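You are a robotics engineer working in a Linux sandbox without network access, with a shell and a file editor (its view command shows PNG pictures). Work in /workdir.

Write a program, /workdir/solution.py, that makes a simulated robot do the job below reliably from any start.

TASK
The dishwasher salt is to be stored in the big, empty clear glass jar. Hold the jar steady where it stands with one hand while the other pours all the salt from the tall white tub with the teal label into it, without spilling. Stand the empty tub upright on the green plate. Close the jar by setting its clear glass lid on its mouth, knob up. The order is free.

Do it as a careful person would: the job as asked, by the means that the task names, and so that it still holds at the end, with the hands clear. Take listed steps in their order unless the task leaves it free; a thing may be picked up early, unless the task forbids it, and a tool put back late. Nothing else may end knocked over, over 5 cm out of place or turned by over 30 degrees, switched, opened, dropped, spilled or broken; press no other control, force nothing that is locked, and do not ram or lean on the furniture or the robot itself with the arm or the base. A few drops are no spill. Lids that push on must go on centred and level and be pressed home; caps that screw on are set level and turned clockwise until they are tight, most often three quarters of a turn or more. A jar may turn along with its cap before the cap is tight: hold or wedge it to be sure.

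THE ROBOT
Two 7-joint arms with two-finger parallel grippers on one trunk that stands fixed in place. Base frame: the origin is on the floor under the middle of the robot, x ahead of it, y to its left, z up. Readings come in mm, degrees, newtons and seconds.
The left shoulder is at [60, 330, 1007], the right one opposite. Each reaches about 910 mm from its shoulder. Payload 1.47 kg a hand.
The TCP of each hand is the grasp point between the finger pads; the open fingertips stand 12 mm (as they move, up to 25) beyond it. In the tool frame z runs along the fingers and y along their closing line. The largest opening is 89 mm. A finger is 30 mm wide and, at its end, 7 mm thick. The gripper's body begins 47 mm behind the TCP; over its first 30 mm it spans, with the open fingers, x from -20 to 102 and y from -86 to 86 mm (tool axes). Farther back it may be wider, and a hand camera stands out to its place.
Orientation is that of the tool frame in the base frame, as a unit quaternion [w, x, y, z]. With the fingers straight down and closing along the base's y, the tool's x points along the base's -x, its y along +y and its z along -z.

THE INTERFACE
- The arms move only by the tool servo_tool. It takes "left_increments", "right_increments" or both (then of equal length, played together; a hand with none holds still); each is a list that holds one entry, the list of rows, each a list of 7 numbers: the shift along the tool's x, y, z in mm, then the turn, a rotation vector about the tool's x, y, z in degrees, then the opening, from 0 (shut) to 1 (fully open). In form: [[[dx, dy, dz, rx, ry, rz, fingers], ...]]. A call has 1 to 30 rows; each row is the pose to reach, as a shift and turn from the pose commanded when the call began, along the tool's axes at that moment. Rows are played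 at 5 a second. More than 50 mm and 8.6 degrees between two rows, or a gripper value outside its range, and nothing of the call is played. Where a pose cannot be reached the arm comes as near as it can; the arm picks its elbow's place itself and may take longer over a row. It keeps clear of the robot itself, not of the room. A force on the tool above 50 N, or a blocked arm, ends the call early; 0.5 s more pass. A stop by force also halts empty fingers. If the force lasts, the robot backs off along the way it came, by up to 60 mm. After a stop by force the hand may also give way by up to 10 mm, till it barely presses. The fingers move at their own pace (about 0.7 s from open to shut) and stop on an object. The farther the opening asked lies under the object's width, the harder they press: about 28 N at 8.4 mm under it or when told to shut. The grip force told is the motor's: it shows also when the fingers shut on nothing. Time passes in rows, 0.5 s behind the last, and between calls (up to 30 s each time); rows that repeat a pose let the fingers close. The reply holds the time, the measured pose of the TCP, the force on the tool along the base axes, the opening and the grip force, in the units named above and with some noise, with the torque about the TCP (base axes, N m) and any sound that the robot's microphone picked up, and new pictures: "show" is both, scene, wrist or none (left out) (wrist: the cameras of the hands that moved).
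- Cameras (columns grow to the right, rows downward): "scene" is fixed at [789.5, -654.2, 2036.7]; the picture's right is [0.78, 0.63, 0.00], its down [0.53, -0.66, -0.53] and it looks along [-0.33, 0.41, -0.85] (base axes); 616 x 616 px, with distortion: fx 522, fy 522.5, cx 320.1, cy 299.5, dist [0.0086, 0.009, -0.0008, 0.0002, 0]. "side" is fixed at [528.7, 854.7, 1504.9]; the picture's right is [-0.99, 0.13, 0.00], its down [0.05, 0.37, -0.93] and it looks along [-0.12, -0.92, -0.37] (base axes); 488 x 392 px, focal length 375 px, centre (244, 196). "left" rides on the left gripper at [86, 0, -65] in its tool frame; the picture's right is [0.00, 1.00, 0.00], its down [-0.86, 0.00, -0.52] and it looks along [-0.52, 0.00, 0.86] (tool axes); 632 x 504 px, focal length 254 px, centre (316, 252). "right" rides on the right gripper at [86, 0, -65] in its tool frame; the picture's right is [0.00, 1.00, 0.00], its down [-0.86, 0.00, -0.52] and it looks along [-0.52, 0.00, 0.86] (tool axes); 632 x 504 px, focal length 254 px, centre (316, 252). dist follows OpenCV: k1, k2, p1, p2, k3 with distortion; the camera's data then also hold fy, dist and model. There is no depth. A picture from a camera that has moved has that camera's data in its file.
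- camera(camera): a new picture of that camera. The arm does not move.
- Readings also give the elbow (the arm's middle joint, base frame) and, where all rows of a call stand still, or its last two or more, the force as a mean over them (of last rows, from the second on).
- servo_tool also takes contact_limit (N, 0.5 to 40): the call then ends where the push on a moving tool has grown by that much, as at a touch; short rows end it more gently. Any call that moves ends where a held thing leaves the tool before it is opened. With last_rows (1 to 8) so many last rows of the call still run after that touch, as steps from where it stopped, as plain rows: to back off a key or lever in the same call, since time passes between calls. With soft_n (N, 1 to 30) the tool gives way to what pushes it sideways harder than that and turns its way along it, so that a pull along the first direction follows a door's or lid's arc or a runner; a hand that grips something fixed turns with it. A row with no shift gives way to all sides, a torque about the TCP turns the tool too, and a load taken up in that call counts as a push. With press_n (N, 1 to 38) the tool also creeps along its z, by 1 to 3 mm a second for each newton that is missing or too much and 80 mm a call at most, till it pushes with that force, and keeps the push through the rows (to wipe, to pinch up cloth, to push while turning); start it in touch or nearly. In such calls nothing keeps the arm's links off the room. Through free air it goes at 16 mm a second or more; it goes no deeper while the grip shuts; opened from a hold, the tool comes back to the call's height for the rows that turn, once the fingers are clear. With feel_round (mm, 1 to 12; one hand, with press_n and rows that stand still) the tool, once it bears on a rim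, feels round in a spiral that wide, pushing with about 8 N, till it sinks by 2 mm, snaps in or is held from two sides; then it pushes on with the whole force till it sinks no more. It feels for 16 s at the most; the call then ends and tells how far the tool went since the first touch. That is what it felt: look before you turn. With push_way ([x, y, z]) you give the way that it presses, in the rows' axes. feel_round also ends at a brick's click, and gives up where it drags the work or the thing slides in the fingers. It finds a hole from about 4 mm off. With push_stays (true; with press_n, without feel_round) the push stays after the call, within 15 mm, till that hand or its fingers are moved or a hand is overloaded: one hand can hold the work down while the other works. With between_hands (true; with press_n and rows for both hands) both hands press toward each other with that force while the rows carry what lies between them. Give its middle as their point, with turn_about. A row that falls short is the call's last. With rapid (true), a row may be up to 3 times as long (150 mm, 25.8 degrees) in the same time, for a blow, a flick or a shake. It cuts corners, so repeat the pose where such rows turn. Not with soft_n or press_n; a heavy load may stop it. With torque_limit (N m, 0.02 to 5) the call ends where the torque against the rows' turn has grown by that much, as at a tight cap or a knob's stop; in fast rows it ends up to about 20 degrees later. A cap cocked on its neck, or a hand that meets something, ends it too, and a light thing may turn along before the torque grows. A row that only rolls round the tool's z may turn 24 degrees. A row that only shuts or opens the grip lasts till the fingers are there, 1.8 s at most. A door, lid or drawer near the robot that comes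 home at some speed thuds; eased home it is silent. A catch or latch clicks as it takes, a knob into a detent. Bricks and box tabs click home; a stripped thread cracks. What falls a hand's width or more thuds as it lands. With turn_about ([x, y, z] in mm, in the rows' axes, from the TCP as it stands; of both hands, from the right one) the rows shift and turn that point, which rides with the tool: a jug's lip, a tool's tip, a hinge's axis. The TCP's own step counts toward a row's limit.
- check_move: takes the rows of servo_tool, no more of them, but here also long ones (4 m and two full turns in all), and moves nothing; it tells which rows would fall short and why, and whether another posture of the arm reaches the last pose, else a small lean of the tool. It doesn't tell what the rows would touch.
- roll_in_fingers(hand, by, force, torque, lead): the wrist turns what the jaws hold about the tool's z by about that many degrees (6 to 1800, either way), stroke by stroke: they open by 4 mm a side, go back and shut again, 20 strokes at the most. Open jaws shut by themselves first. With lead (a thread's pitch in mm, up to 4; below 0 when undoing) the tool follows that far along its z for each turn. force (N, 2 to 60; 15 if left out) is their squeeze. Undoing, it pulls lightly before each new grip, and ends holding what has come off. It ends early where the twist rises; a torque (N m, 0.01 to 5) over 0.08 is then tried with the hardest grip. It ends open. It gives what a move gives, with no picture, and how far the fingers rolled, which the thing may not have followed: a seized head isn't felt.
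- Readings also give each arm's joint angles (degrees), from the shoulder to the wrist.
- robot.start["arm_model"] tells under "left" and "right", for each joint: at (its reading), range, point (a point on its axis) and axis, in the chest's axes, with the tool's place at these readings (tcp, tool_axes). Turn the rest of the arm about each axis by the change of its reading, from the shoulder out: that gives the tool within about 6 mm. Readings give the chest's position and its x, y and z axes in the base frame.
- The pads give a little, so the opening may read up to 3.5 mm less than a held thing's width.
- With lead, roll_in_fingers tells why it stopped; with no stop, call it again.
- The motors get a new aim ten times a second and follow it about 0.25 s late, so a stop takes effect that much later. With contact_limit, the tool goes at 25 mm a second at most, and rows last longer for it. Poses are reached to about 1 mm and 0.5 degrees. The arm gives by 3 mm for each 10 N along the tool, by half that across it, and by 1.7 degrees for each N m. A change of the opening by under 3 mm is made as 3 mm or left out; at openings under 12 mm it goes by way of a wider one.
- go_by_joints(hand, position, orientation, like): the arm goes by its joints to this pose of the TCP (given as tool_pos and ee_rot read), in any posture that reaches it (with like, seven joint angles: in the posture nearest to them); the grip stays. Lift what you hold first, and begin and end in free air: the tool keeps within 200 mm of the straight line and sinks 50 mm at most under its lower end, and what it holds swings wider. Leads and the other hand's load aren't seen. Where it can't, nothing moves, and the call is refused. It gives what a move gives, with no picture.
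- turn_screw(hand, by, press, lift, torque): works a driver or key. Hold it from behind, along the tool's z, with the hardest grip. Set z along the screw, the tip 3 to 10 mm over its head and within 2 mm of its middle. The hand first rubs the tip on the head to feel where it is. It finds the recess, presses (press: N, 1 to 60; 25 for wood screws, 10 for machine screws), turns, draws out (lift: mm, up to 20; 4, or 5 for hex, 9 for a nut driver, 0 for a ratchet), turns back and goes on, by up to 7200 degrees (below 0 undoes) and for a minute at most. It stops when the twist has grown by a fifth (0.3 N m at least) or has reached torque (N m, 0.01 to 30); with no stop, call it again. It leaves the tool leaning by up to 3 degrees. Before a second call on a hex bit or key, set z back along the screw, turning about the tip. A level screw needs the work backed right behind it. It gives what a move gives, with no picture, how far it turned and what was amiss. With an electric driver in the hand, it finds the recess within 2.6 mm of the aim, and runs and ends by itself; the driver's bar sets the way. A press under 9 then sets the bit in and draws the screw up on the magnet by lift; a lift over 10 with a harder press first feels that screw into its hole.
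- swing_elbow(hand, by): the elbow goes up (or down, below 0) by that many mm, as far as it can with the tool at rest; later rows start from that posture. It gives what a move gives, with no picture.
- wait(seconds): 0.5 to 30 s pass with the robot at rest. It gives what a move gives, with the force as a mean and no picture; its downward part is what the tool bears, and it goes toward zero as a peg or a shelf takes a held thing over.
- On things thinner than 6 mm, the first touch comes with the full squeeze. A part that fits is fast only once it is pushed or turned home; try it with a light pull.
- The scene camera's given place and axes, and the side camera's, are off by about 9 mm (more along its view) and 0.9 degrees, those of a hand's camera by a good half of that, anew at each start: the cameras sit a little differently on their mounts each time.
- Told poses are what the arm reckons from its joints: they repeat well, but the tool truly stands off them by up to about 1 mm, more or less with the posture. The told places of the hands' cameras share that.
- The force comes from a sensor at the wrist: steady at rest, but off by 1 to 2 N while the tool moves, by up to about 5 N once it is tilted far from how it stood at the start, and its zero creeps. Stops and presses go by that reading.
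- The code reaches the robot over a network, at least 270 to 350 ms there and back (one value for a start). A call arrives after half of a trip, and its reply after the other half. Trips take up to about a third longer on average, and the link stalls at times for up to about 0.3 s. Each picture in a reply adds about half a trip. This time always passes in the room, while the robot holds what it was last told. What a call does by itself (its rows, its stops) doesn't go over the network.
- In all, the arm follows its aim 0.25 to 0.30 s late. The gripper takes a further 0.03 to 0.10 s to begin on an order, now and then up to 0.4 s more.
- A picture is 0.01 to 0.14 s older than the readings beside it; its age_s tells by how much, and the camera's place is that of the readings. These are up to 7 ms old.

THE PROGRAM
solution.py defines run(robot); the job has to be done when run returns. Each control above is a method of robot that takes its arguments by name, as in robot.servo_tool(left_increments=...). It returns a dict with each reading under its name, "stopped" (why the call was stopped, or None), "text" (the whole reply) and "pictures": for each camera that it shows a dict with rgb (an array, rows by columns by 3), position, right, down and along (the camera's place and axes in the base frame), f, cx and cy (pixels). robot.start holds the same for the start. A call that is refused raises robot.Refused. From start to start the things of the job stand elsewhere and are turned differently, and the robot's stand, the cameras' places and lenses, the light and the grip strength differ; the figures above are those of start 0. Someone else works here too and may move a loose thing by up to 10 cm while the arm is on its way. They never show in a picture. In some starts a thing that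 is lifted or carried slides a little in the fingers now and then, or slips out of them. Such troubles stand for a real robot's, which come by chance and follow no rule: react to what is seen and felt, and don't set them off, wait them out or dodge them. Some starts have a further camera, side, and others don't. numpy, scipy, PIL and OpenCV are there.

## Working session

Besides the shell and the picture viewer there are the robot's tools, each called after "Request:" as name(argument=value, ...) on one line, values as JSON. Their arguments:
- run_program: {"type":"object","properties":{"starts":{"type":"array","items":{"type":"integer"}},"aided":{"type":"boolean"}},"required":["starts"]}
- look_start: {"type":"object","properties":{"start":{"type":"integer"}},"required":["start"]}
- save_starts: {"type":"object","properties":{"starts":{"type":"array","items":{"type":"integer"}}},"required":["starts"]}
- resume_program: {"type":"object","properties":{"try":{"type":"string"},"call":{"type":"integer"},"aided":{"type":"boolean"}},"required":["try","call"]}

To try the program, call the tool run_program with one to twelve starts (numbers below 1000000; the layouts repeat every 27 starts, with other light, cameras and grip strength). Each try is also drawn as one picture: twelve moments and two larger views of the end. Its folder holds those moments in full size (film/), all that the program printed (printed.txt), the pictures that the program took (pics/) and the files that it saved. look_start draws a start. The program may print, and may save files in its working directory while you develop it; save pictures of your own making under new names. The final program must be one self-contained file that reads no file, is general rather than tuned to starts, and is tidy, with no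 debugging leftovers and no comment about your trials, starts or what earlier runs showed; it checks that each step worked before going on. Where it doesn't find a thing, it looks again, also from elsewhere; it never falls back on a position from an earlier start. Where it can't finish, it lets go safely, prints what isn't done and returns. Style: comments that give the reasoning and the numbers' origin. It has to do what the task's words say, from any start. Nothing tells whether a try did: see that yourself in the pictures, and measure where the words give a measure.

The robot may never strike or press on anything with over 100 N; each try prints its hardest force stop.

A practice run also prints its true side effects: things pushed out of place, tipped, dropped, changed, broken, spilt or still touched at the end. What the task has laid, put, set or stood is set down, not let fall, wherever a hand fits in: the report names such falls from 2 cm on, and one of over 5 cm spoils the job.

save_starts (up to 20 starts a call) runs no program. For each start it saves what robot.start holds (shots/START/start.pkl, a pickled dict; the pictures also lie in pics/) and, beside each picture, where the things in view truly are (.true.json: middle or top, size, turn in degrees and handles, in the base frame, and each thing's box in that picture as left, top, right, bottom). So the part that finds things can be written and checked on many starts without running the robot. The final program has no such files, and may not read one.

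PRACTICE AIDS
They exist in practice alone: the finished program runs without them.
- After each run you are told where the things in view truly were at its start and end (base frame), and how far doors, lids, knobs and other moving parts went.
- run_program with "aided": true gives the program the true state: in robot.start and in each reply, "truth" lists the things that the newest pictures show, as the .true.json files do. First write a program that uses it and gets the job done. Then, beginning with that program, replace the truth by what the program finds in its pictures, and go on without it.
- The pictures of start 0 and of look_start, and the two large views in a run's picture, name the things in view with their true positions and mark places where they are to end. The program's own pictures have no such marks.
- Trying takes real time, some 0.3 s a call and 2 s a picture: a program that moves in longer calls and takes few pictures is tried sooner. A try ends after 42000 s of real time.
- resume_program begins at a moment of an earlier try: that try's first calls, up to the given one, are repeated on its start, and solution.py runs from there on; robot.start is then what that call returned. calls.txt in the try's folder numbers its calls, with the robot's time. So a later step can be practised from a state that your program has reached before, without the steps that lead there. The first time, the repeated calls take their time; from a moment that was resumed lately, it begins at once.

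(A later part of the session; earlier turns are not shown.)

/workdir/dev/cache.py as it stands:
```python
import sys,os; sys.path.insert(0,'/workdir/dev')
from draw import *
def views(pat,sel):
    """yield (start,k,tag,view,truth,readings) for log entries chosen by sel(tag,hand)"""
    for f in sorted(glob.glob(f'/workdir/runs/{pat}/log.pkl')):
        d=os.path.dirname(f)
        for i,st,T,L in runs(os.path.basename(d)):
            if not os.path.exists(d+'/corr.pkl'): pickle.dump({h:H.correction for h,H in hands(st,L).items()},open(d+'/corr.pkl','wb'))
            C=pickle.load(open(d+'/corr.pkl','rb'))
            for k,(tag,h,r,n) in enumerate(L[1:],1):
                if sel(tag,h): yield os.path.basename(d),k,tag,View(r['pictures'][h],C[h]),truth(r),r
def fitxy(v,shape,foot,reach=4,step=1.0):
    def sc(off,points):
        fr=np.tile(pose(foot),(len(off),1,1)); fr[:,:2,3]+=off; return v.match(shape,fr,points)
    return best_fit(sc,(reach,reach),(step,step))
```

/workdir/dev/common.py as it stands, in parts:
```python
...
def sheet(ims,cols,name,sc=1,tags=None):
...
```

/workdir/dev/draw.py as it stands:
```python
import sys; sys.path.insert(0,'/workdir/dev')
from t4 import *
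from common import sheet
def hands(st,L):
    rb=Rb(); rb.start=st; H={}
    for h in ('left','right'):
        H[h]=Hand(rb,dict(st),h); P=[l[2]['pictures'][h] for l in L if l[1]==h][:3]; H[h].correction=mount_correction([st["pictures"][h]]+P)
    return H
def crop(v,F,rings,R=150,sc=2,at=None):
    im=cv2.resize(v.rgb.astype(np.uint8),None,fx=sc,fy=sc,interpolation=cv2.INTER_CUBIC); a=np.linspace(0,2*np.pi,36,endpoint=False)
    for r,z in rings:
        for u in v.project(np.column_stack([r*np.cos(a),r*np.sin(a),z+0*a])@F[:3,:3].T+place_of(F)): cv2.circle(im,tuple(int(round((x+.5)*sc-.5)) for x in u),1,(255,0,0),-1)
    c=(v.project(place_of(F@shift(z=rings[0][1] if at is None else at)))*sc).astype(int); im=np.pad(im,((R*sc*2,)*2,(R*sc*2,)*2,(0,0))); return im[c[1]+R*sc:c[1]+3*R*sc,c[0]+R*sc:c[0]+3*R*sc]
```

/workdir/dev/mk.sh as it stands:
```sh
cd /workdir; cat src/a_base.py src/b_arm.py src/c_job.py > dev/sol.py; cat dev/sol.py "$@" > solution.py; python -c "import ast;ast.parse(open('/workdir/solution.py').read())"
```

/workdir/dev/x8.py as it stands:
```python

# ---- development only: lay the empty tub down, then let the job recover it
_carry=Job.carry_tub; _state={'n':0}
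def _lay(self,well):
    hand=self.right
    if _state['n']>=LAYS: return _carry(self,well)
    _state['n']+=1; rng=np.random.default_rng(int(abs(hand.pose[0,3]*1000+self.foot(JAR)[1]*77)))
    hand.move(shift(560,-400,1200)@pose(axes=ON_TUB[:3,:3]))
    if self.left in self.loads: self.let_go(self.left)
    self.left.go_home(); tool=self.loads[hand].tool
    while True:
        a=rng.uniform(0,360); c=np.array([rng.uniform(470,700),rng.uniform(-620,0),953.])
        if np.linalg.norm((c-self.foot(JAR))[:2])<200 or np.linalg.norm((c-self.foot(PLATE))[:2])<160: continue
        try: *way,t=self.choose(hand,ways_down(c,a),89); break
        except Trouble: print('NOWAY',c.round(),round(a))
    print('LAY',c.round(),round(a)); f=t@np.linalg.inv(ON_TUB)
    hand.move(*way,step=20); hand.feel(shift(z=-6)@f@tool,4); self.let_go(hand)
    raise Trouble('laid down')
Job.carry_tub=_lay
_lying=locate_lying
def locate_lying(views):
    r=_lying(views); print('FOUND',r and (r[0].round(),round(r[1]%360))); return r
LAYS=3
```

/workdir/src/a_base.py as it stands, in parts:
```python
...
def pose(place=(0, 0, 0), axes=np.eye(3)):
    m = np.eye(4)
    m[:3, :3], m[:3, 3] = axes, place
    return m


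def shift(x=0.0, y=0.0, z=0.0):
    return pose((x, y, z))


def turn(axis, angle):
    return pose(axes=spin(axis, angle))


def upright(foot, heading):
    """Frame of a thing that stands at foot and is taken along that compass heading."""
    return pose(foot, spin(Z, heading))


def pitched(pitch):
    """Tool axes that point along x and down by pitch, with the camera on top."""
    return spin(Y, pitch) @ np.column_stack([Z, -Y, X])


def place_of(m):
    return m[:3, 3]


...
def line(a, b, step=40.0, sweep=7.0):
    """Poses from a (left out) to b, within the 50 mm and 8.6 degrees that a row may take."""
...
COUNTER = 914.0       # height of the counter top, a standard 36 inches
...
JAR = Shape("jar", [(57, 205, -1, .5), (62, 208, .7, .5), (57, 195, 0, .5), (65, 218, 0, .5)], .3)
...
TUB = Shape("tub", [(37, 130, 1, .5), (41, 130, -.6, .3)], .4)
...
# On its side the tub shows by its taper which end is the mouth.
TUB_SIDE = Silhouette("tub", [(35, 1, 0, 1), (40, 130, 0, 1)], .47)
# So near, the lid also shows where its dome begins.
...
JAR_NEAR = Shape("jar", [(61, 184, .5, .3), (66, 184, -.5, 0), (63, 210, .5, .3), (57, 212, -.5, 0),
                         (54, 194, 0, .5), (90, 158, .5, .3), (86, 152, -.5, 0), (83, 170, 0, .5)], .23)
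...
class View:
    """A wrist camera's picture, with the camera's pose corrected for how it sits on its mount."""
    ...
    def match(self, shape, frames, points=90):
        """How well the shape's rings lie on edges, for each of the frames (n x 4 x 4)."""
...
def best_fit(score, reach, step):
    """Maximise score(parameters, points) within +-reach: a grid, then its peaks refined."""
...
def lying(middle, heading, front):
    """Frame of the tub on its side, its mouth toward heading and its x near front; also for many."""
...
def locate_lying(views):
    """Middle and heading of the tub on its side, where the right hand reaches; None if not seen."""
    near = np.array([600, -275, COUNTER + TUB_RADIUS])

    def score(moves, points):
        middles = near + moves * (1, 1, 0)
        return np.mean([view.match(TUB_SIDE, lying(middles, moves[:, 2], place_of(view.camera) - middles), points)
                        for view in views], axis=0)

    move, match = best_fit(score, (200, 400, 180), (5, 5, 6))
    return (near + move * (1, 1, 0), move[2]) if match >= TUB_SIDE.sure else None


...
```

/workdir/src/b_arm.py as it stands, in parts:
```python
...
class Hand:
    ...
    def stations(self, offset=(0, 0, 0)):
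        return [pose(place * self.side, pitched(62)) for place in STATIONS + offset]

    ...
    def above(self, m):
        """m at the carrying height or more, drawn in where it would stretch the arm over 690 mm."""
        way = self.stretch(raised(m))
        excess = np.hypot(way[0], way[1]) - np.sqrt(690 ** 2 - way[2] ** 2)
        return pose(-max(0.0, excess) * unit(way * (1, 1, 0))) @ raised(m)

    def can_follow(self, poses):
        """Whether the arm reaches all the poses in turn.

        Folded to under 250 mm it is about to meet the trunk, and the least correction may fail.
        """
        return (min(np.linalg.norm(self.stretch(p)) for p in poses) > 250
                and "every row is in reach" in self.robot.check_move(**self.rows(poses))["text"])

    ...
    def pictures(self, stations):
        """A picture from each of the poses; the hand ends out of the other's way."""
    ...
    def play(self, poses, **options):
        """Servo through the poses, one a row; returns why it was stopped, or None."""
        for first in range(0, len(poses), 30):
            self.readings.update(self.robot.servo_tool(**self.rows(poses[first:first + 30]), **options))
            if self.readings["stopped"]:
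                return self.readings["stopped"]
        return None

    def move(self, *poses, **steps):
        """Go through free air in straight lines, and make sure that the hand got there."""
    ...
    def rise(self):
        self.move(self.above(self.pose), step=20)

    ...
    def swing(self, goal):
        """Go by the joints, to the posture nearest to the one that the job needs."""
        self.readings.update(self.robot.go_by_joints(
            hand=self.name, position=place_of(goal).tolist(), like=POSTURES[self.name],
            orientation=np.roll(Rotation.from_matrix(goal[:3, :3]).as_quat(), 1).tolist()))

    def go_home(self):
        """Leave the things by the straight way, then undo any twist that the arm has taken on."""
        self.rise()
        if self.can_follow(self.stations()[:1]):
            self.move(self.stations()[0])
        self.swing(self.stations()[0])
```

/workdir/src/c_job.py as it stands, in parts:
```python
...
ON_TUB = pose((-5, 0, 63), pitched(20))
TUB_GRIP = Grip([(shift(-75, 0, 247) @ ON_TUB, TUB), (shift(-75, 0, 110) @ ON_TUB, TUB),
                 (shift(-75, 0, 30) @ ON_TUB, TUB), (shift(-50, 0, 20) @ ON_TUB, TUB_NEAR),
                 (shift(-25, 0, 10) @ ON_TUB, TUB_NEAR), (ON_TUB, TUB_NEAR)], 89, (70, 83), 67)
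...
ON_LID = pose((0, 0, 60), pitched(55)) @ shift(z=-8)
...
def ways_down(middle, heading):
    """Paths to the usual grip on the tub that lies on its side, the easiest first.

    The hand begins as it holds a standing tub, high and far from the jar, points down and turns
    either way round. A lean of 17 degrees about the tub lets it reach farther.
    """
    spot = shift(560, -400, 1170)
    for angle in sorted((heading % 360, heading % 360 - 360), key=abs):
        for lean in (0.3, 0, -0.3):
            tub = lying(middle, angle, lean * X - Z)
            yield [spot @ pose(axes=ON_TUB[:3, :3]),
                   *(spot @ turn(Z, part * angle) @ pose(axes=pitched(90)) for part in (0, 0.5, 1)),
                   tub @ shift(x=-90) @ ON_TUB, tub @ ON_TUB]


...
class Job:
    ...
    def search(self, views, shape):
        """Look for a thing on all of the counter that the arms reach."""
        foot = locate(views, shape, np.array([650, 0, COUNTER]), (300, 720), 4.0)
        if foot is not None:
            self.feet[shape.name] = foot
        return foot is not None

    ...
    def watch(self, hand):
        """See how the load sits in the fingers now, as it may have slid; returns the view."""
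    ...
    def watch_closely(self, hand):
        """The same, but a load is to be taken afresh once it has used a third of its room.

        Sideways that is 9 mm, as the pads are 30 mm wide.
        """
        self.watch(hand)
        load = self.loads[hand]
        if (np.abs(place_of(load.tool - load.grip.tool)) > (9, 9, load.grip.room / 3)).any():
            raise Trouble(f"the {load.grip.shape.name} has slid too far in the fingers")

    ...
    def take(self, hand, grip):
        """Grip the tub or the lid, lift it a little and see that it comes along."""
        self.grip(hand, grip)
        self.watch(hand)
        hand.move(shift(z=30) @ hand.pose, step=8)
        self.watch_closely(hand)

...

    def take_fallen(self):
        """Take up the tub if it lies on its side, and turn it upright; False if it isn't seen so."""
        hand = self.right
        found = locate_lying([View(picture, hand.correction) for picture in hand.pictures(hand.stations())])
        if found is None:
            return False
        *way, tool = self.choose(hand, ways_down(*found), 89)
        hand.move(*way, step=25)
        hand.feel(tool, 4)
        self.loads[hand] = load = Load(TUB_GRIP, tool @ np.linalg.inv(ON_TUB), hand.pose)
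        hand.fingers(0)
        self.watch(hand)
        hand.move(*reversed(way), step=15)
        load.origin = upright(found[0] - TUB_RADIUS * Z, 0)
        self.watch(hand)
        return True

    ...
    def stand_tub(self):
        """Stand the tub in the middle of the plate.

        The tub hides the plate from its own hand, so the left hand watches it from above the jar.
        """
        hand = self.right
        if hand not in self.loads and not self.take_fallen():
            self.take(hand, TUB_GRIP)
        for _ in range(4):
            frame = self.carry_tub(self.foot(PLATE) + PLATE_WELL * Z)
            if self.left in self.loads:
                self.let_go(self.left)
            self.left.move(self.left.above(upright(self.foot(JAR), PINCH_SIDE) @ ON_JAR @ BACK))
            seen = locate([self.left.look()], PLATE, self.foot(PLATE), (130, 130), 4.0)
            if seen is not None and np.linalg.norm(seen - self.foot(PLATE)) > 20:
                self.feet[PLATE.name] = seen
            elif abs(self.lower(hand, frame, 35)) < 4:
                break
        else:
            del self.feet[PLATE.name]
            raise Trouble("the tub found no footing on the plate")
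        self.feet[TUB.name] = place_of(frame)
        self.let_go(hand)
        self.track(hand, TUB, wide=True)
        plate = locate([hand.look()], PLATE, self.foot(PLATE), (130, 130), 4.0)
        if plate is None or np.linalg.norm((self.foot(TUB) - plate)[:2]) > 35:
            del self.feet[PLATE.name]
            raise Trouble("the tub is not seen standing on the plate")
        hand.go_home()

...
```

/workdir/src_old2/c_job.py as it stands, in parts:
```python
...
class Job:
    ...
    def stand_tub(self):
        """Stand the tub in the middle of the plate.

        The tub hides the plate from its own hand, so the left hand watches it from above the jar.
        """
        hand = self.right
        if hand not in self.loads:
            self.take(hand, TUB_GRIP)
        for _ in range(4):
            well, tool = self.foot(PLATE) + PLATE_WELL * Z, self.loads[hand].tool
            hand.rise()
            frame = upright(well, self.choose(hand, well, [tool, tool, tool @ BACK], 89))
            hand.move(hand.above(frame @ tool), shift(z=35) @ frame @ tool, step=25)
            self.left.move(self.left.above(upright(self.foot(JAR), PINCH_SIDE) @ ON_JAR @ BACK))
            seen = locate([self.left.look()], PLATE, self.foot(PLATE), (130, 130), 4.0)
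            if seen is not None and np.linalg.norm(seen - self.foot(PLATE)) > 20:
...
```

```bash
cd /workdir; awk '/LAY \[ 624/,0' runs/021_start61/out.txt | head -50 | cut -c1-250; echo; grep -B1 "FOUND" runs/021_*/out.txt | grep fit | cut -c1-120
```

```text
LAY [ 624. -259.  953.] 11
96 servo_tool right 216.3 [618.9, -254.3, 1049.1] F [0.1, 0.2, -0.4] w 74.4 24.1 q [0, 60, 72, 18, -64, 133, 9] play<move<_lay<stand_tub<attempt 
97 servo_tool right 222.0 [624.1, -257.1, 960.7] F [0.4, 0.3, 0.3] w 74.0 23.4 q [-10, 50, 41, 50, -29, 110, 11] play<feel<_lay<stand_tub<attempt stopped in row 23 (right hand): the force on the tool changed by as much as was asked; the commanded pos
98 servo_tool right 223.3 [624.5, -257.2, 960.7] F [0.3, 0.2, 0.2] w 74.0 23.2 q [-10, 50, 41, 50, -29, 111, 11] play<feel<_lay<stand_tub<attempt stopped in row 1 (right hand): the force on the tool changed by as much as was asked; the commanded pose
99 servo_tool right 225.3 [624.5, -257.2, 960.7] F [0.2, 0.3, 0.1] w 88.8 0.0 q [-10, 50, 41, 50, -29, 111, 11] play<fingers<let_go<_lay<stand_tub<attempt 
100 servo_tool right 226.8 [634.4, -254.2, 985.6] F [0.2, 0.2, 0.2] w 88.8 0.0 q [2, 60, 37, 23, -33, 123, 5] play<move<let_go<_lay<stand_tub<attempt 
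101 servo_tool right 228.0 [634.1, -254.1, 986.4] F [0.4, 0.2, 0.2] w 88.8 0.1 q [1, 60, 37, 24, -33, 123, 5] play<move<let_go<_lay<stand_tub<attempt 
stand_tub: the right hand did not get where it should: out of reach
102 servo_tool right 232.1 [462.5, -282.2, 1224.2] F [0.6, 0.3, 0.0] w 88.8 0.2 q [-11, 24, 38, 42, -17, 140, 6] play<move<rise<go_home<recover<attempt 
103 check_move can_follow<go_home<recover<attempt every row is in reach
104 servo_tool right 235.3 [525.0, -291.0, 1294.7] F [-0.1, 0.1, 0.6] w 88.8 0.1 q [-33, -17, 29, 87, 10, 80, -2] play<move<go_home<recover<attempt 
105 go_by_joints right 238.4 [524.6, -289.9, 1294.8] F [0.1, 0.3, 0.8] w 88.8 0.1 q [-83, 37, 131, 84, -48, 95, 34] swing<go_home<recover<attempt 
106 check_move can_follow<go_home<recover<attempt every row is in reach
107 go_by_joints left 239.9 [525.2, 290.1, 1295.4] F [0.3, -0.1, -0.3] w 31.2 0.1 q [63, -21, -40, 86, -23, 83, 20] swing<go_home<recover<attempt 
108 camera right 28 picture<pictures<take_fallen<stand_tub<attempt
109 servo_tool right 242.4 [500.3, -199.5, 1199.8] F [-0.1, 0.1, 0.6] w 88.8 0.1 q [-85, 40, 135, 107, -49, 84, 50] play<move<pictures<take_fallen<stand_tub<attempt 
110 camera right 29 picture<pictures<take_fallen<stand_tub<attempt
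111 servo_tool right 245.1 [526.2, -110.5, 1285.8] F [0.1, -0.2, 0.6] w 88.8 0.1 q [-62, 13, 108, 75, -31, 88, 40] play<move<pictures<take_fallen<stand_tub<attempt 
112 camera right 30 picture<pictures<take_fallen<stand_tub<attempt
113 servo_tool right 248.0 [524.8, -290.4, 1295.4] F [-0.1, 0.2, 0.6] w 88.8 0.1 q [-84, 36, 131, 84, -47, 95, 33] play<move<pictures<take_fallen<stand_tub<attempt 
     fit [25.2 22.3  9.7] 0.72
FOUND (array([ 625., -253.,  953.]), 10)
114 check_move can_follow<choose<take_fallen<stand_tub<attempt right hand would fall short: row 5 (row 5: the arm is stretched; short by 10.0 mm and 1.0 degrees; another posture of the arm reaches the last pose)
115 check_move can_follow<choose<take_fallen<stand_tub<attempt right hand would fall short: row 5 (row 5: the arm is stretched; short by 10.0 mm and 1.0 degrees; another posture of the arm reaches the last pose)
116 check_move can_follow<choose<take_fallen<stand_tub<attempt right hand would fall short: row 5 (row 5: the arm is stretched; short by 12.0 mm and 1.0 degrees; another posture of the arm reaches the last pose)
117 check_move can_follow<choose<take_fallen<stand_tub<attempt every row is in reach
118 servo_tool right 265.4 [559.6, -399.4, 1169.5] F [0.1, -0.1, 0.2] w 88.8 0.1 q [-64, 29, 84, 70, -30, 105, 92] play<move<take_fallen<stand_tub<attempt 
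119 servo_tool right 271.3 [560.8, -399.1, 1170.0] F [0.1, -0.1, 0.5] w 88.8 0.0 q [26, 70, -140, 64, 91, 142, 175] play<move<take_fallen<stand_tub<attempt 
stand_tub: row 1 steps farther than a row can; nothing moved
120 servo_tool right 272.9 [559.0, -399.0, 1173.0] F [0.1, 0.2, 0.5] w 88.8 0.0 q [25, 70, -142, 64, 92, 144, 175] play<move<rise<go_home<recover<attempt 
121 servo_tool right 274.1 [557.4, -398.9, 1177.7] F [0.1, 0.3, 0.4] w 88.8 0.1 q [25, 70, -142, 62, 92, 144, 175] play<move<rise<go_home<recover<attempt 
stand_tub: the right hand did not get where it should: out of reach
122 servo_tool right 275.1 [555.2, -397.1, 1183.0] F [0.1, 0.2, 0.4] w 88.8 0.1 q [24, 68, -141, 60, 92, 145, 176] play<move<rise<go_home<recover<attempt 
123 servo_tool right 276.4 [553.2, -396.4, 1187.9] F [0.2, 0.2, 0.4] w 88.8 0.0 q [24, 67, -141, 59, 92, 145, 175] play<move<rise<go_home<recover<attempt 
stand_tub: the right hand did not get where it should: out of reach
124 servo_tool right 277.6 [550.1, -394.4, 1194.8] F [0.3, 0.3, 0.3] w 88.8 0.0 q [23, 67, -143, 57, 94, 147, 176] play<move<rise<go_home<recover<attempt 
125 servo_tool right 278.7 [547.1, -393.8, 1200.0] F [0.2, 0.2, 0.4] w 88.8 0.0 q [23, 66, -143, 55, 93, 147, 175] play<move<rise<go_home<recover<attempt 
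stand_tub: the right hand did not get where it should: out of reach
126 servo_tool right 279.9 [543.8, -393.1, 1205.2] F [0.0, 0.0, 0.4] w 88.8 0.1 q [23, 65, -143, 55, 93, 147, 175] play<move<rise<go_home<recover<attempt 
127 servo_tool right 281.1 [542.3, -392.6, 1208.9] F [0.1, 0.4, 0.0] w 88.8 0.0 q [22, 64, -143, 53, 93, 147, 175] play<move<rise<go_home<recover<attempt 
close_jar: the right hand did not get where it should: out of reach
128 servo_tool right 282.2 [538.5, -391.6, 1214.0] F [0.1, 0.5, 0.4] w 88.8 0.1 q [21, 64, -146, 52, 95, 149, 175] play<move<rise<go_home<recover<attempt 
129 servo_tool right 283.3 [538.0, -391.1, 1215.9] F [0.6, 0.3, 0.0] w 88.8 0.1 q [23, 62, -142, 51, 91, 147, 175] play<move<rise<go_home<recover<attempt 
close_jar: the right hand did not get where it should: out of reach
130 servo_tool right 284.5 [534.8, -391.1, 1220.7] F [0.3, 0.2, 0.2] w 88.8 0.0 q [23, 61, -142, 50, 90, 147, 175] play<move<rise<go_home<recover<attempt 
131 servo_tool right 285.6 [534.2, -390.6, 1221.7] F [0.3, 0.3, 0.1] w 88.8 0.0 q [23, 61, -142, 50, 90, 148, 175] play<move<rise<go_home<recover<attempt 
132 check_move can_follow<go_home<recover<attempt right hand would fall short: row 1 (row 1: joint 7 at its end (1 is at the shoulder); short by 125.0 mm and 143.0 degrees; another posture of the arm reaches the last pose)
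133 go_by_joints right 293.1 [525.1, -290.8, 1295.3] F [0.0, 0.2, 0.5] w 88.8 0.0 q [-83, 36, 131, 84, -47, 95, 34] swing<go_home<recover<attempt 
134 check_move can_follow<go_home<recover<attempt every row is in reach
135 go_by_joints left 294.6 [525.2, 289.9, 1295.4] F [0.4, -0.4, -0.6] w 31.2 0.0 q [63, -21, -40, 86, -23, 83, 20] swing<go_home<recover<attempt 

runs/021_start60/out.txt-     fit [ -45.4  -11.  -129. ] 0.73
runs/021_start60/out.txt-     fit [-23.9  13.9  23. ] 0.67
runs/021_start60/out.txt-     fit [-91.5  35.6  76.8] 0.77
runs/021_start61/out.txt-     fit [-29.2  31.  -93.2] 0.74
runs/021_start61/out.txt-     fit [25.2 22.3  9.7] 0.72
runs/021_start62/out.txt-     fit [-67.1  98.5 157.7] 0.76
runs/021_start62/out.txt-     fit [-42.1 385.  -88.2] 0.49
runs/021_start62/out.txt-     fit [-42.1 385.  -88.2] 0.5
runs/021_start62/out.txt-     fit [-42.1 384.5 -88.2] 0.49
runs/021_start62/out.txt-     fit [-42.5 391.  -87.7] 0.49
runs/021_start63/out.txt-     fit [ 73.9  18.5 121.8] 0.62
runs/021_start63/out.txt-     fit [  57.5  -38.1 -152.5] 0.76
runs/021_start63/out.txt-     fit [ -42.9    7.9 -188.9] 0.74
runs/021_start64/out.txt-     fit [-44.  113.9 -15.5] 0.68
runs/021_start64/out.txt-     fit [-56.9  50.   91.2] 0.74
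runs/021_start64/out.txt-     fit [-28.1  79.   51.5] 0.7
runs/021_start65/out.txt-     fit [  56.4 -272.9  126. ] 0.69
runs/021_start65/out.txt-     fit [   5.  -322.1  165.5] 0.5
runs/021_start65/out.txt-     fit [-115.  -292.4   91.8] 0.39
runs/021_start65/out.txt-     fit [-139.6 -151.8 -177.8] 0.39
runs/021_start65/out.txt-     fit [ -41.  -291.5   88.2] 0.37
```

```bash
cd /workdir; python - <<'E'
def rep(a,b):
    global s
    assert s.count(a)==1,(s.count(a),a); s=s.replace(a,b)
def between(a,b,new):
    global s
    i=s.index(a); j=s.index(b,i) if b else len(s); s=s[:i]+new+s[j:]
p='src/a_base.py'; s=open(p).read()
rep("np.array([600, -275, COUNTER","np.array([600, -300, COUNTER"); rep("(200, 400, 180)","(200, 350, 180)")
rep("(40, 130, 0, 1)], .47)","(40, 130, 0, 1)], .45)")
open(p,'w').write(s)
p='src/b_arm.py'; s=open(p).read()
between('    def go_home',None,'''    def go_home(self):
        """Leave the things by the straight way, then undo any twist that the arm has taken on."""
        up, home = self.above(self.pose), self.stations()[0]
        if self.can_follow([up, home]):
            self.rise()
            self.move(home)
        else:
            self.play(line(self.pose, up, 20))   # as far up as a twisted arm gets
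        self.swing(home)
''')
open(p,'w').write(s)
p='src/c_job.py'; s=open(p).read()
rep('''    for angle in sorted((heading % 360, heading % 360 - 360), key=abs):
        for lean in (0.3, 0, -0.3):
            tub = lying(middle, angle, lean * X - Z)
            yield [spot @ pose(axes=ON_TUB[:3, :3]),
                   *(spot @ turn(Z, part * angle) @ pose(axes=pitched(90)) for part in (0, 0.5, 1)),
                   tub @ shift(x=-90) @ ON_TUB, tub @ ON_TUB]
''','''    angles = [angle for angle in (heading % 360, heading % 360 - 360) if abs(angle) < 215]
    for angle, lean in itertools.product(sorted(angles, key=abs), (0.3, 0, -0.3)):
        tub = lying(middle, angle, lean * X - Z)
        yield [spot @ pose(axes=ON_TUB[:3, :3]),
               *(spot @ turn(Z, part * angle) @ pose(axes=pitched(90)) for part in (0, 0.5, 1)),
               tub @ shift(x=-65) @ ON_TUB, tub @ ON_TUB]
''')
rep('''    The hand begins as it holds a standing tub, high and far from the jar, points down and turns
    either way round. A lean of 17 degrees about the tub lets it reach farther.''','''    The hand begins as it holds a standing tub, high and far from the jar, points down and turns,
    by little over half a turn at most. A lean of 17 degrees about the tub lets it reach farther.''')
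between('    def take_fallen','        *way, tool = ','''    def retake_tub(self):
        """Take the tub up again after a slip; if it lies on its side, turn it upright."""
        hand = self.right
        views = [View(picture, hand.correction) for picture in hand.pictures(hand.stations())]
        found = None if self.search(views, TUB) else locate_lying(views)
        if found is None:
            self.take(hand, TUB_GRIP)
            return
''')
rep('''        self.watch(hand)
        return True

    def carry_tub''','''        self.watch(hand)

    def carry_tub''')
rep('''        if hand not in self.loads and not self.take_fallen():
            self.take(hand, TUB_GRIP)''','''        if hand not in self.loads:
            self.retake_tub()''')
open(p,'w').write(s)
E
sh dev/mk.sh dev/x8.py dev/hook.py; cd dev; cat t8.py; python t8.py '0[12]*' | tail -30; cat > t23.py <<'E'
from cache import *
ims=[]
for pat in ('019_*','021_*'):
  last=None
  for s,k,tag,v,T,r in views(pat,lambda t,h:h=='left' and 'watch' in t and 'close_jar' in t and 'take' not in t):
    z=v.tool[2,3]
    if 'closely' in tag:
        F=v.tool@np.linalg.inv(ON_LID); foot=np.r_[place_of(F)[:2],place_of(F)[2]-270]; kind='none'
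    elif z>1245: foot=np.r_[T[NAMES['jar']]['centre'][:2],914]; kind='jar '; ims.append(v.rgb.astype(np.uint8))
    else: continue
    print(s,kind,*[(o.round(1).tolist(),round(float(m),2)) for o,m in (fitxy(v,sh,foot,8,2.0) for sh in (JAR,JAR_NEAR))])
sheet(ims[:3],3,'/workdir/v/a.png')
E
python t23.py | sort -k2,2 -s
```

```text
import sys; sys.path.insert(0,'/workdir/dev')
from t4 import *
for i,st,T,L in runs(sys.argv[1]):
    last={k:T[k][:2] for k in T}; o=[]
    for k,(tag,h,r,n) in enumerate(L[1:],1):
        tr=truth(r)
        for key,name in NAMES.items():
            if name in tr:
                t=tr[name]; c=np.array(t['centre'])
                if key=='plate' and np.linalg.norm(c[:2]-last[key])>130: continue
                standing={'jar':1024,'tub':979,'lid':948,'plate':924}[key]
                if abs(c[2]-standing)<2:
                    if np.linalg.norm(c[:2]-last[key])>8: o.append(f"{key} by {(c[:2]-last[key]).round()} at call {n} {tag.split('<')[2:]} hand {np.round(np.array(r[h+'_tool_pos'])-np.r_[last[key],914])}")
                    last[key]=c[:2]
    if o: print(i,*o,sep='\n   ')
19
   lid by [ 77. -34.] at call 93 ['track', 'approach', 'grip', 'take'] hand [-3.  0. 67.]
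2
   lid by [54. 14.] at call 75 ['track', 'approach', 'grip', 'take'] hand [ -2.   1. 136.]
12
   lid by [76. -8.] at call 80 ['track', 'approach', 'grip', 'take'] hand [ -4.   1. 136.]
   lid by [18. -2.] at call 85 ['track', 'approach', 'grip', 'take'] hand [-79.   7. 311.]
10
   lid by [ 70. -39.] at call 84 ['track', 'approach', 'grip', 'take'] hand [-3.  1. 67.]
44
   tub by [12. -8.] at call 60 ['track', 'approach', 'grip', 'pour'] hand [  2. 212. 310.]
47
   lid by [ 24. -53.] at call 92 ['track', 'approach', 'grip', 'take'] hand [ -4.  -0. 311.]
53
   lid by [ 54. -81.] at call 106 ['track', 'approach', 'grip', 'take'] hand [-4.  1. 66.]
55
   lid by [-19.  -5.] at call 201 ['track', 'approach', 'close_jar', 'attempt'] hand [-120. -234.  308.]
57
   lid by [-12.  -2.] at call 226 ['track', 'approach', 'close_jar', 'attempt'] hand [  -6. -220.  312.]
   lid by [-22.   5.] at call 266 ['track', 'approach', 'close_jar', 'attempt'] hand [   7. -217.  310.]
   lid by [-21. -18.] at call 307 ['track', 'approach', 'close_jar', 'attempt'] hand [  30. -223.  311.]
   lid by [-20.   1.] at call 348 ['track', 'approach', 'close_jar', 'attempt'] hand [  51. -206.  310.]
   lid by [12. -7.] at call 388 ['track', 'approach', 'close_jar', 'attempt'] hand [  71. -207.  310.]
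64
   lid by [-84.  14.] at call 180 ['track', 'approach', 'grip', 'take'] hand [ -5.   1. 136.]
65
   lid by [ 64. -47.] at call 395 ['track', 'approach', 'grip', 'take'] hand [ -6.  -0. 136.]
019_start40 jar  ([0.0, 0.0], 0.45) ([-2.6, -0.2], 0.25)
019_start41 jar  ([2.0, -0.2], 0.34) ([-0.2, -0.2], 0.27)
019_start42 jar  ([0.4, -0.2], 0.42) ([-2.6, 0.4], 0.25)
019_start43 jar  ([6.4, -3.0], 0.46) ([4.4, -4.0], 0.24)
019_start44 jar  ([1.2, -0.8], 0.51) ([-1.4, -1.2], 0.23)
019_start45 jar  ([1.6, -1.4], 0.38) ([-1.1, -1.8], 0.24)
019_start46 jar  ([9.2, -2.2], 0.39) ([0.6, -1.4], 0.31)
019_start47 jar  ([6.6, -1.0], 0.36) ([-0.4, 0.4], 0.28)
019_start48 jar  ([0.6, 0.2], 0.35) ([-0.8, -0.4], 0.22)
019_start49 jar  ([0.8, -1.0], 0.45) ([-0.6, -1.4], 0.25)
019_start50 jar  ([1.4, -0.4], 0.48) ([-1.2, -0.5], 0.24)
019_start53 jar  ([1.8, -1.3], 0.42) ([0.6, -2.2], 0.25)
021_start60 jar  ([1.8, 0.0], 0.42) ([-0.2, -0.2], 0.22)
021_start61 jar  ([2.2, 0.0], 0.35) ([0.6, -1.0], 0.26)
021_start62 jar  ([0.8, -1.2], 0.41) ([-1.0, -2.0], 0.26)
021_start63 jar  ([1.4, 0.6], 0.47) ([0.0, -0.8], 0.26)
021_start64 jar  ([0.8, 0.4], 0.37) ([-1.0, -0.2], 0.26)
021_start65 jar  ([0.0, -1.6], 0.32) ([-2.0, -2.2], 0.25)
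019_start40 none ([7.1, -0.8], 0.21) ([3.4, 5.0], 0.08)
019_start41 none ([5.0, 6.8], 0.24) ([0.2, -9.0], 0.13)
019_start41 none ([6.4, 3.0], 0.18) ([4.4, 3.8], 0.09)
019_start42 none ([7.3, 1.4], 0.18) ([-11.1, 6.2], 0.09)
019_start43 none ([4.4, 4.6], 0.16) ([-1.8, 9.0], 0.09)
019_start44 none ([5.8, 8.2], 0.23) ([10.0, 11.1], 0.11)
019_start45 none ([3.6, 10.6], 0.25) ([4.0, 6.2], 0.12)
019_start46 none ([4.4, 10.6], 0.26) ([-11.1, -4.9], 0.11)
019_start47 none ([0.9, -9.1], 0.21) ([-2.0, 8.0], 0.09)
019_start48 none ([-2.2, -10.2], 0.21) ([5.2, -3.8], 0.1)
019_start49 none ([2.2, -6.4], 0.23) ([7.6, -2.4], 0.11)
019_start50 none ([1.8, 10.2], 0.3) ([8.8, 4.0], 0.15)
019_start53 none ([7.2, -1.5], 0.22) ([-10.6, 7.4], 0.12)
021_start60 none ([5.4, 0.0], 0.25) ([10.4, -1.8], 0.14)
021_start61 none ([3.2, -9.1], 0.26) ([2.4, 5.2], 0.1)
021_start62 none ([4.0, -10.4], 0.26) ([10.6, 10.0], 0.14)
021_start63 none ([4.8, 7.4], 0.29) ([4.8, -3.8], 0.11)
021_start64 none ([3.0, 10.6], 0.24) ([9.0, 6.4], 0.13)
021_start65 none ([7.4, 5.1], 0.18) ([-11.1, 6.2], 0.09)
```

View /workdir/v/a.png

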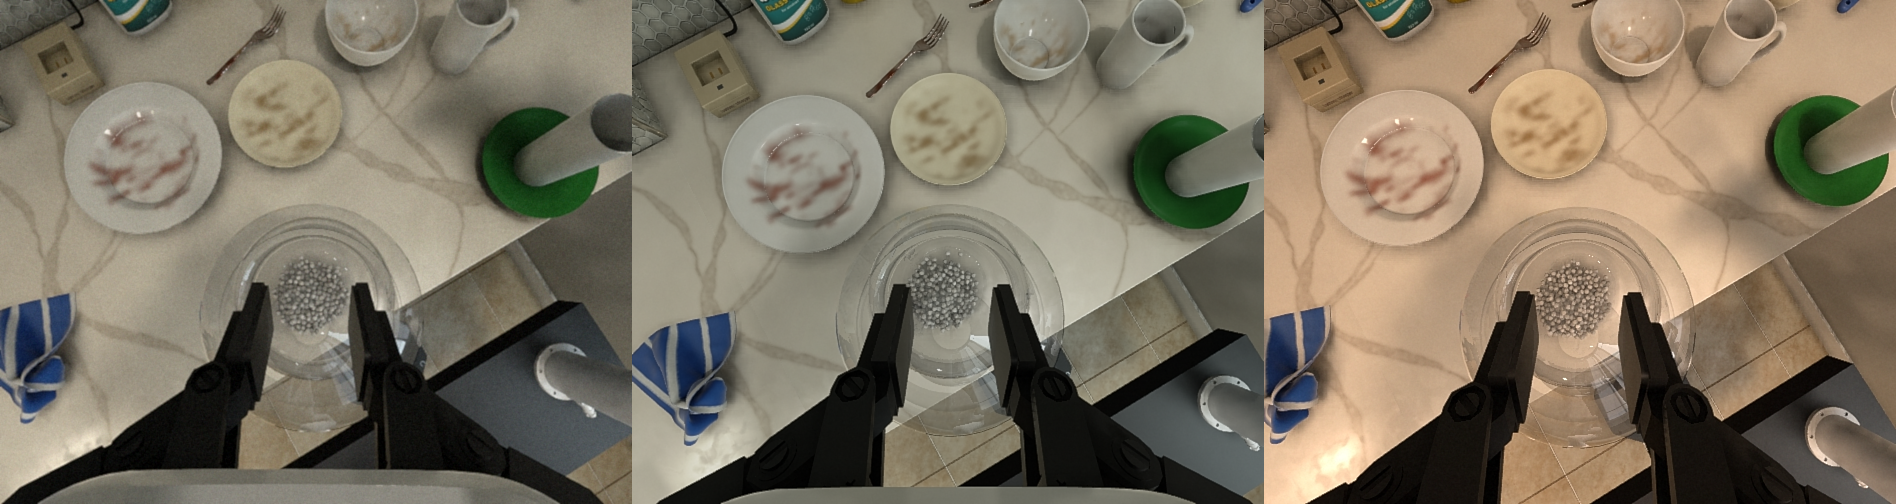

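```bash
cd /workdir/dev; cat > t24.py <<'E'
from cache import *
import time
for pat in ('014_*','015_*','019_*','021_*'):
  for s,k,tag,v,T,r in views(pat,lambda t,h:h=='left' and 'watch' in t and 'close_jar' in t and 'take' not in t and 'closely' not in t):
    if v.tool[2,3]<1245: continue
    foot=np.r_[T[NAMES['jar']]['centre'][:2],914]; o=[]
    def sc(off,points):
        fr=np.tile(pose(foot),(len(off),1,1)); fr[:,:2,3]+=off; return v.match(JAR_NEAR,fr,points)
    t=time.process_time(); a,m=best_fit(sc,(120,120),(3,3)); t=time.process_time()-t
    b,m2=best_fit(lambda off,p:np.where(np.linalg.norm(off,axis=1)<15,-1,sc(off,p)),(120,120),(3,3))
    print(s,a.round(),round(float(m),2),'other',b.round(),round(float(m2),2),round(t,1))
E
python t24.py
```

```text
014_start1 [-0. -2.] 0.26 other [15. -4.] 0.2 0.2
014_start10 [ 2. -2.] 0.26 other [16. -3.] 0.23 0.2
014_start11 [-1. -1.] 0.25 other [  9. -12.] 0.18 0.1
014_start12 [-1. -0.] 0.25 other [ 11. -12.] 0.15 0.1
014_start17 [-2.  1.] 0.25 other [  8. -13.] 0.19 0.1
014_start3 [-1. -2.] 0.24 other [16. -3.] 0.15 0.1
014_start4 [-2.  0.] 0.26 other [15. -5.] 0.19 0.2
014_start6 [ 1. -3.] 0.25 other [ 13. -13.] 0.18 0.1
014_start7 [-2. -1.] 0.23 other [15. -4.] 0.17 0.2
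014_start8 [-1. -0.] 0.28 other [15. 12.] 0.19 0.1
014_start9 [-2.  0.] 0.24 other [15.  1.] 0.18 0.1
015_start10 [ 2. -1.] 0.27 other [16. -4.] 0.22 0.2
015_start13 [ 0. -0.] 0.24 other [15. -4.] 0.2 0.1
015_start15 [-1.  0.] 0.28 other [15. -4.] 0.22 0.1
015_start16 [-3.  0.] 0.24 other [13. -8.] 0.2 0.1
015_start17 [-2.  2.] 0.26 other [15. -4.] 0.24 0.1
015_start21 [-0. -1.] 0.24 other [  7. -14.] 0.2 0.1
015_start22 [ 1. -5.] 0.22 other [14. -5.] 0.21 0.2
015_start23 [-1. -1.] 0.26 other [15. -7.] 0.21 0.1
015_start24 [-2.  0.] 0.22 other [ 10. -11.] 0.21 0.1
015_start25 [-1. -2.] 0.28 other [  3. -15.] 0.18 0.1
015_start3 [ 0. -3.] 0.25 other [ 14. -13.] 0.16 0.1
019_start40 [-3. -0.] 0.25 other [  9. -12.] 0.21 0.1
019_start41 [-0. -0.] 0.27 other [15. -6.] 0.18 0.1
019_start42 [-3.  0.] 0.25 other [13. -8.] 0.21 0.1
019_start43 [ 4. -4.] 0.24 other [27. -2.] 0.15 0.1
019_start44 [-1. -1.] 0.23 other [ 12. -11.] 0.2 0.1
019_start45 [6. 2.] 0.23 other [13. -9.] 0.21 0.1
019_start46 [ 0. -1.] 0.31 other [  9. -13.] 0.2 0.1
019_start47 [-0.  0.] 0.28 other [16. 15.] 0.19 0.2
019_start48 [-1. -0.] 0.22 other [14. -4.] 0.17 0.1
019_start49 [-1. -1.] 0.25 other [15. -7.] 0.23 0.1
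019_start50 [-1. -1.] 0.24 other [15.  1.] 0.23 0.1
019_start53 [ 1. -2.] 0.25 other [15. -4.] 0.2 0.1
021_start60 [-1.  1.] 0.22 other [15.  0.] 0.2 0.1
021_start61 [ 1. -1.] 0.26 other [  4. -15.] 0.2 0.1
021_start62 [-1. -2.] 0.26 other [  9. -13.] 0.2 0.1
021_start63 [ 0. -1.] 0.26 other [12. -9.] 0.2 0.1
021_start64 [-1.  0.] 0.26 other [-12.   9.] 0.18 0.1
021_start65 [-2. -2.] 0.25 other [  4. -15.] 0.18 0.2
```

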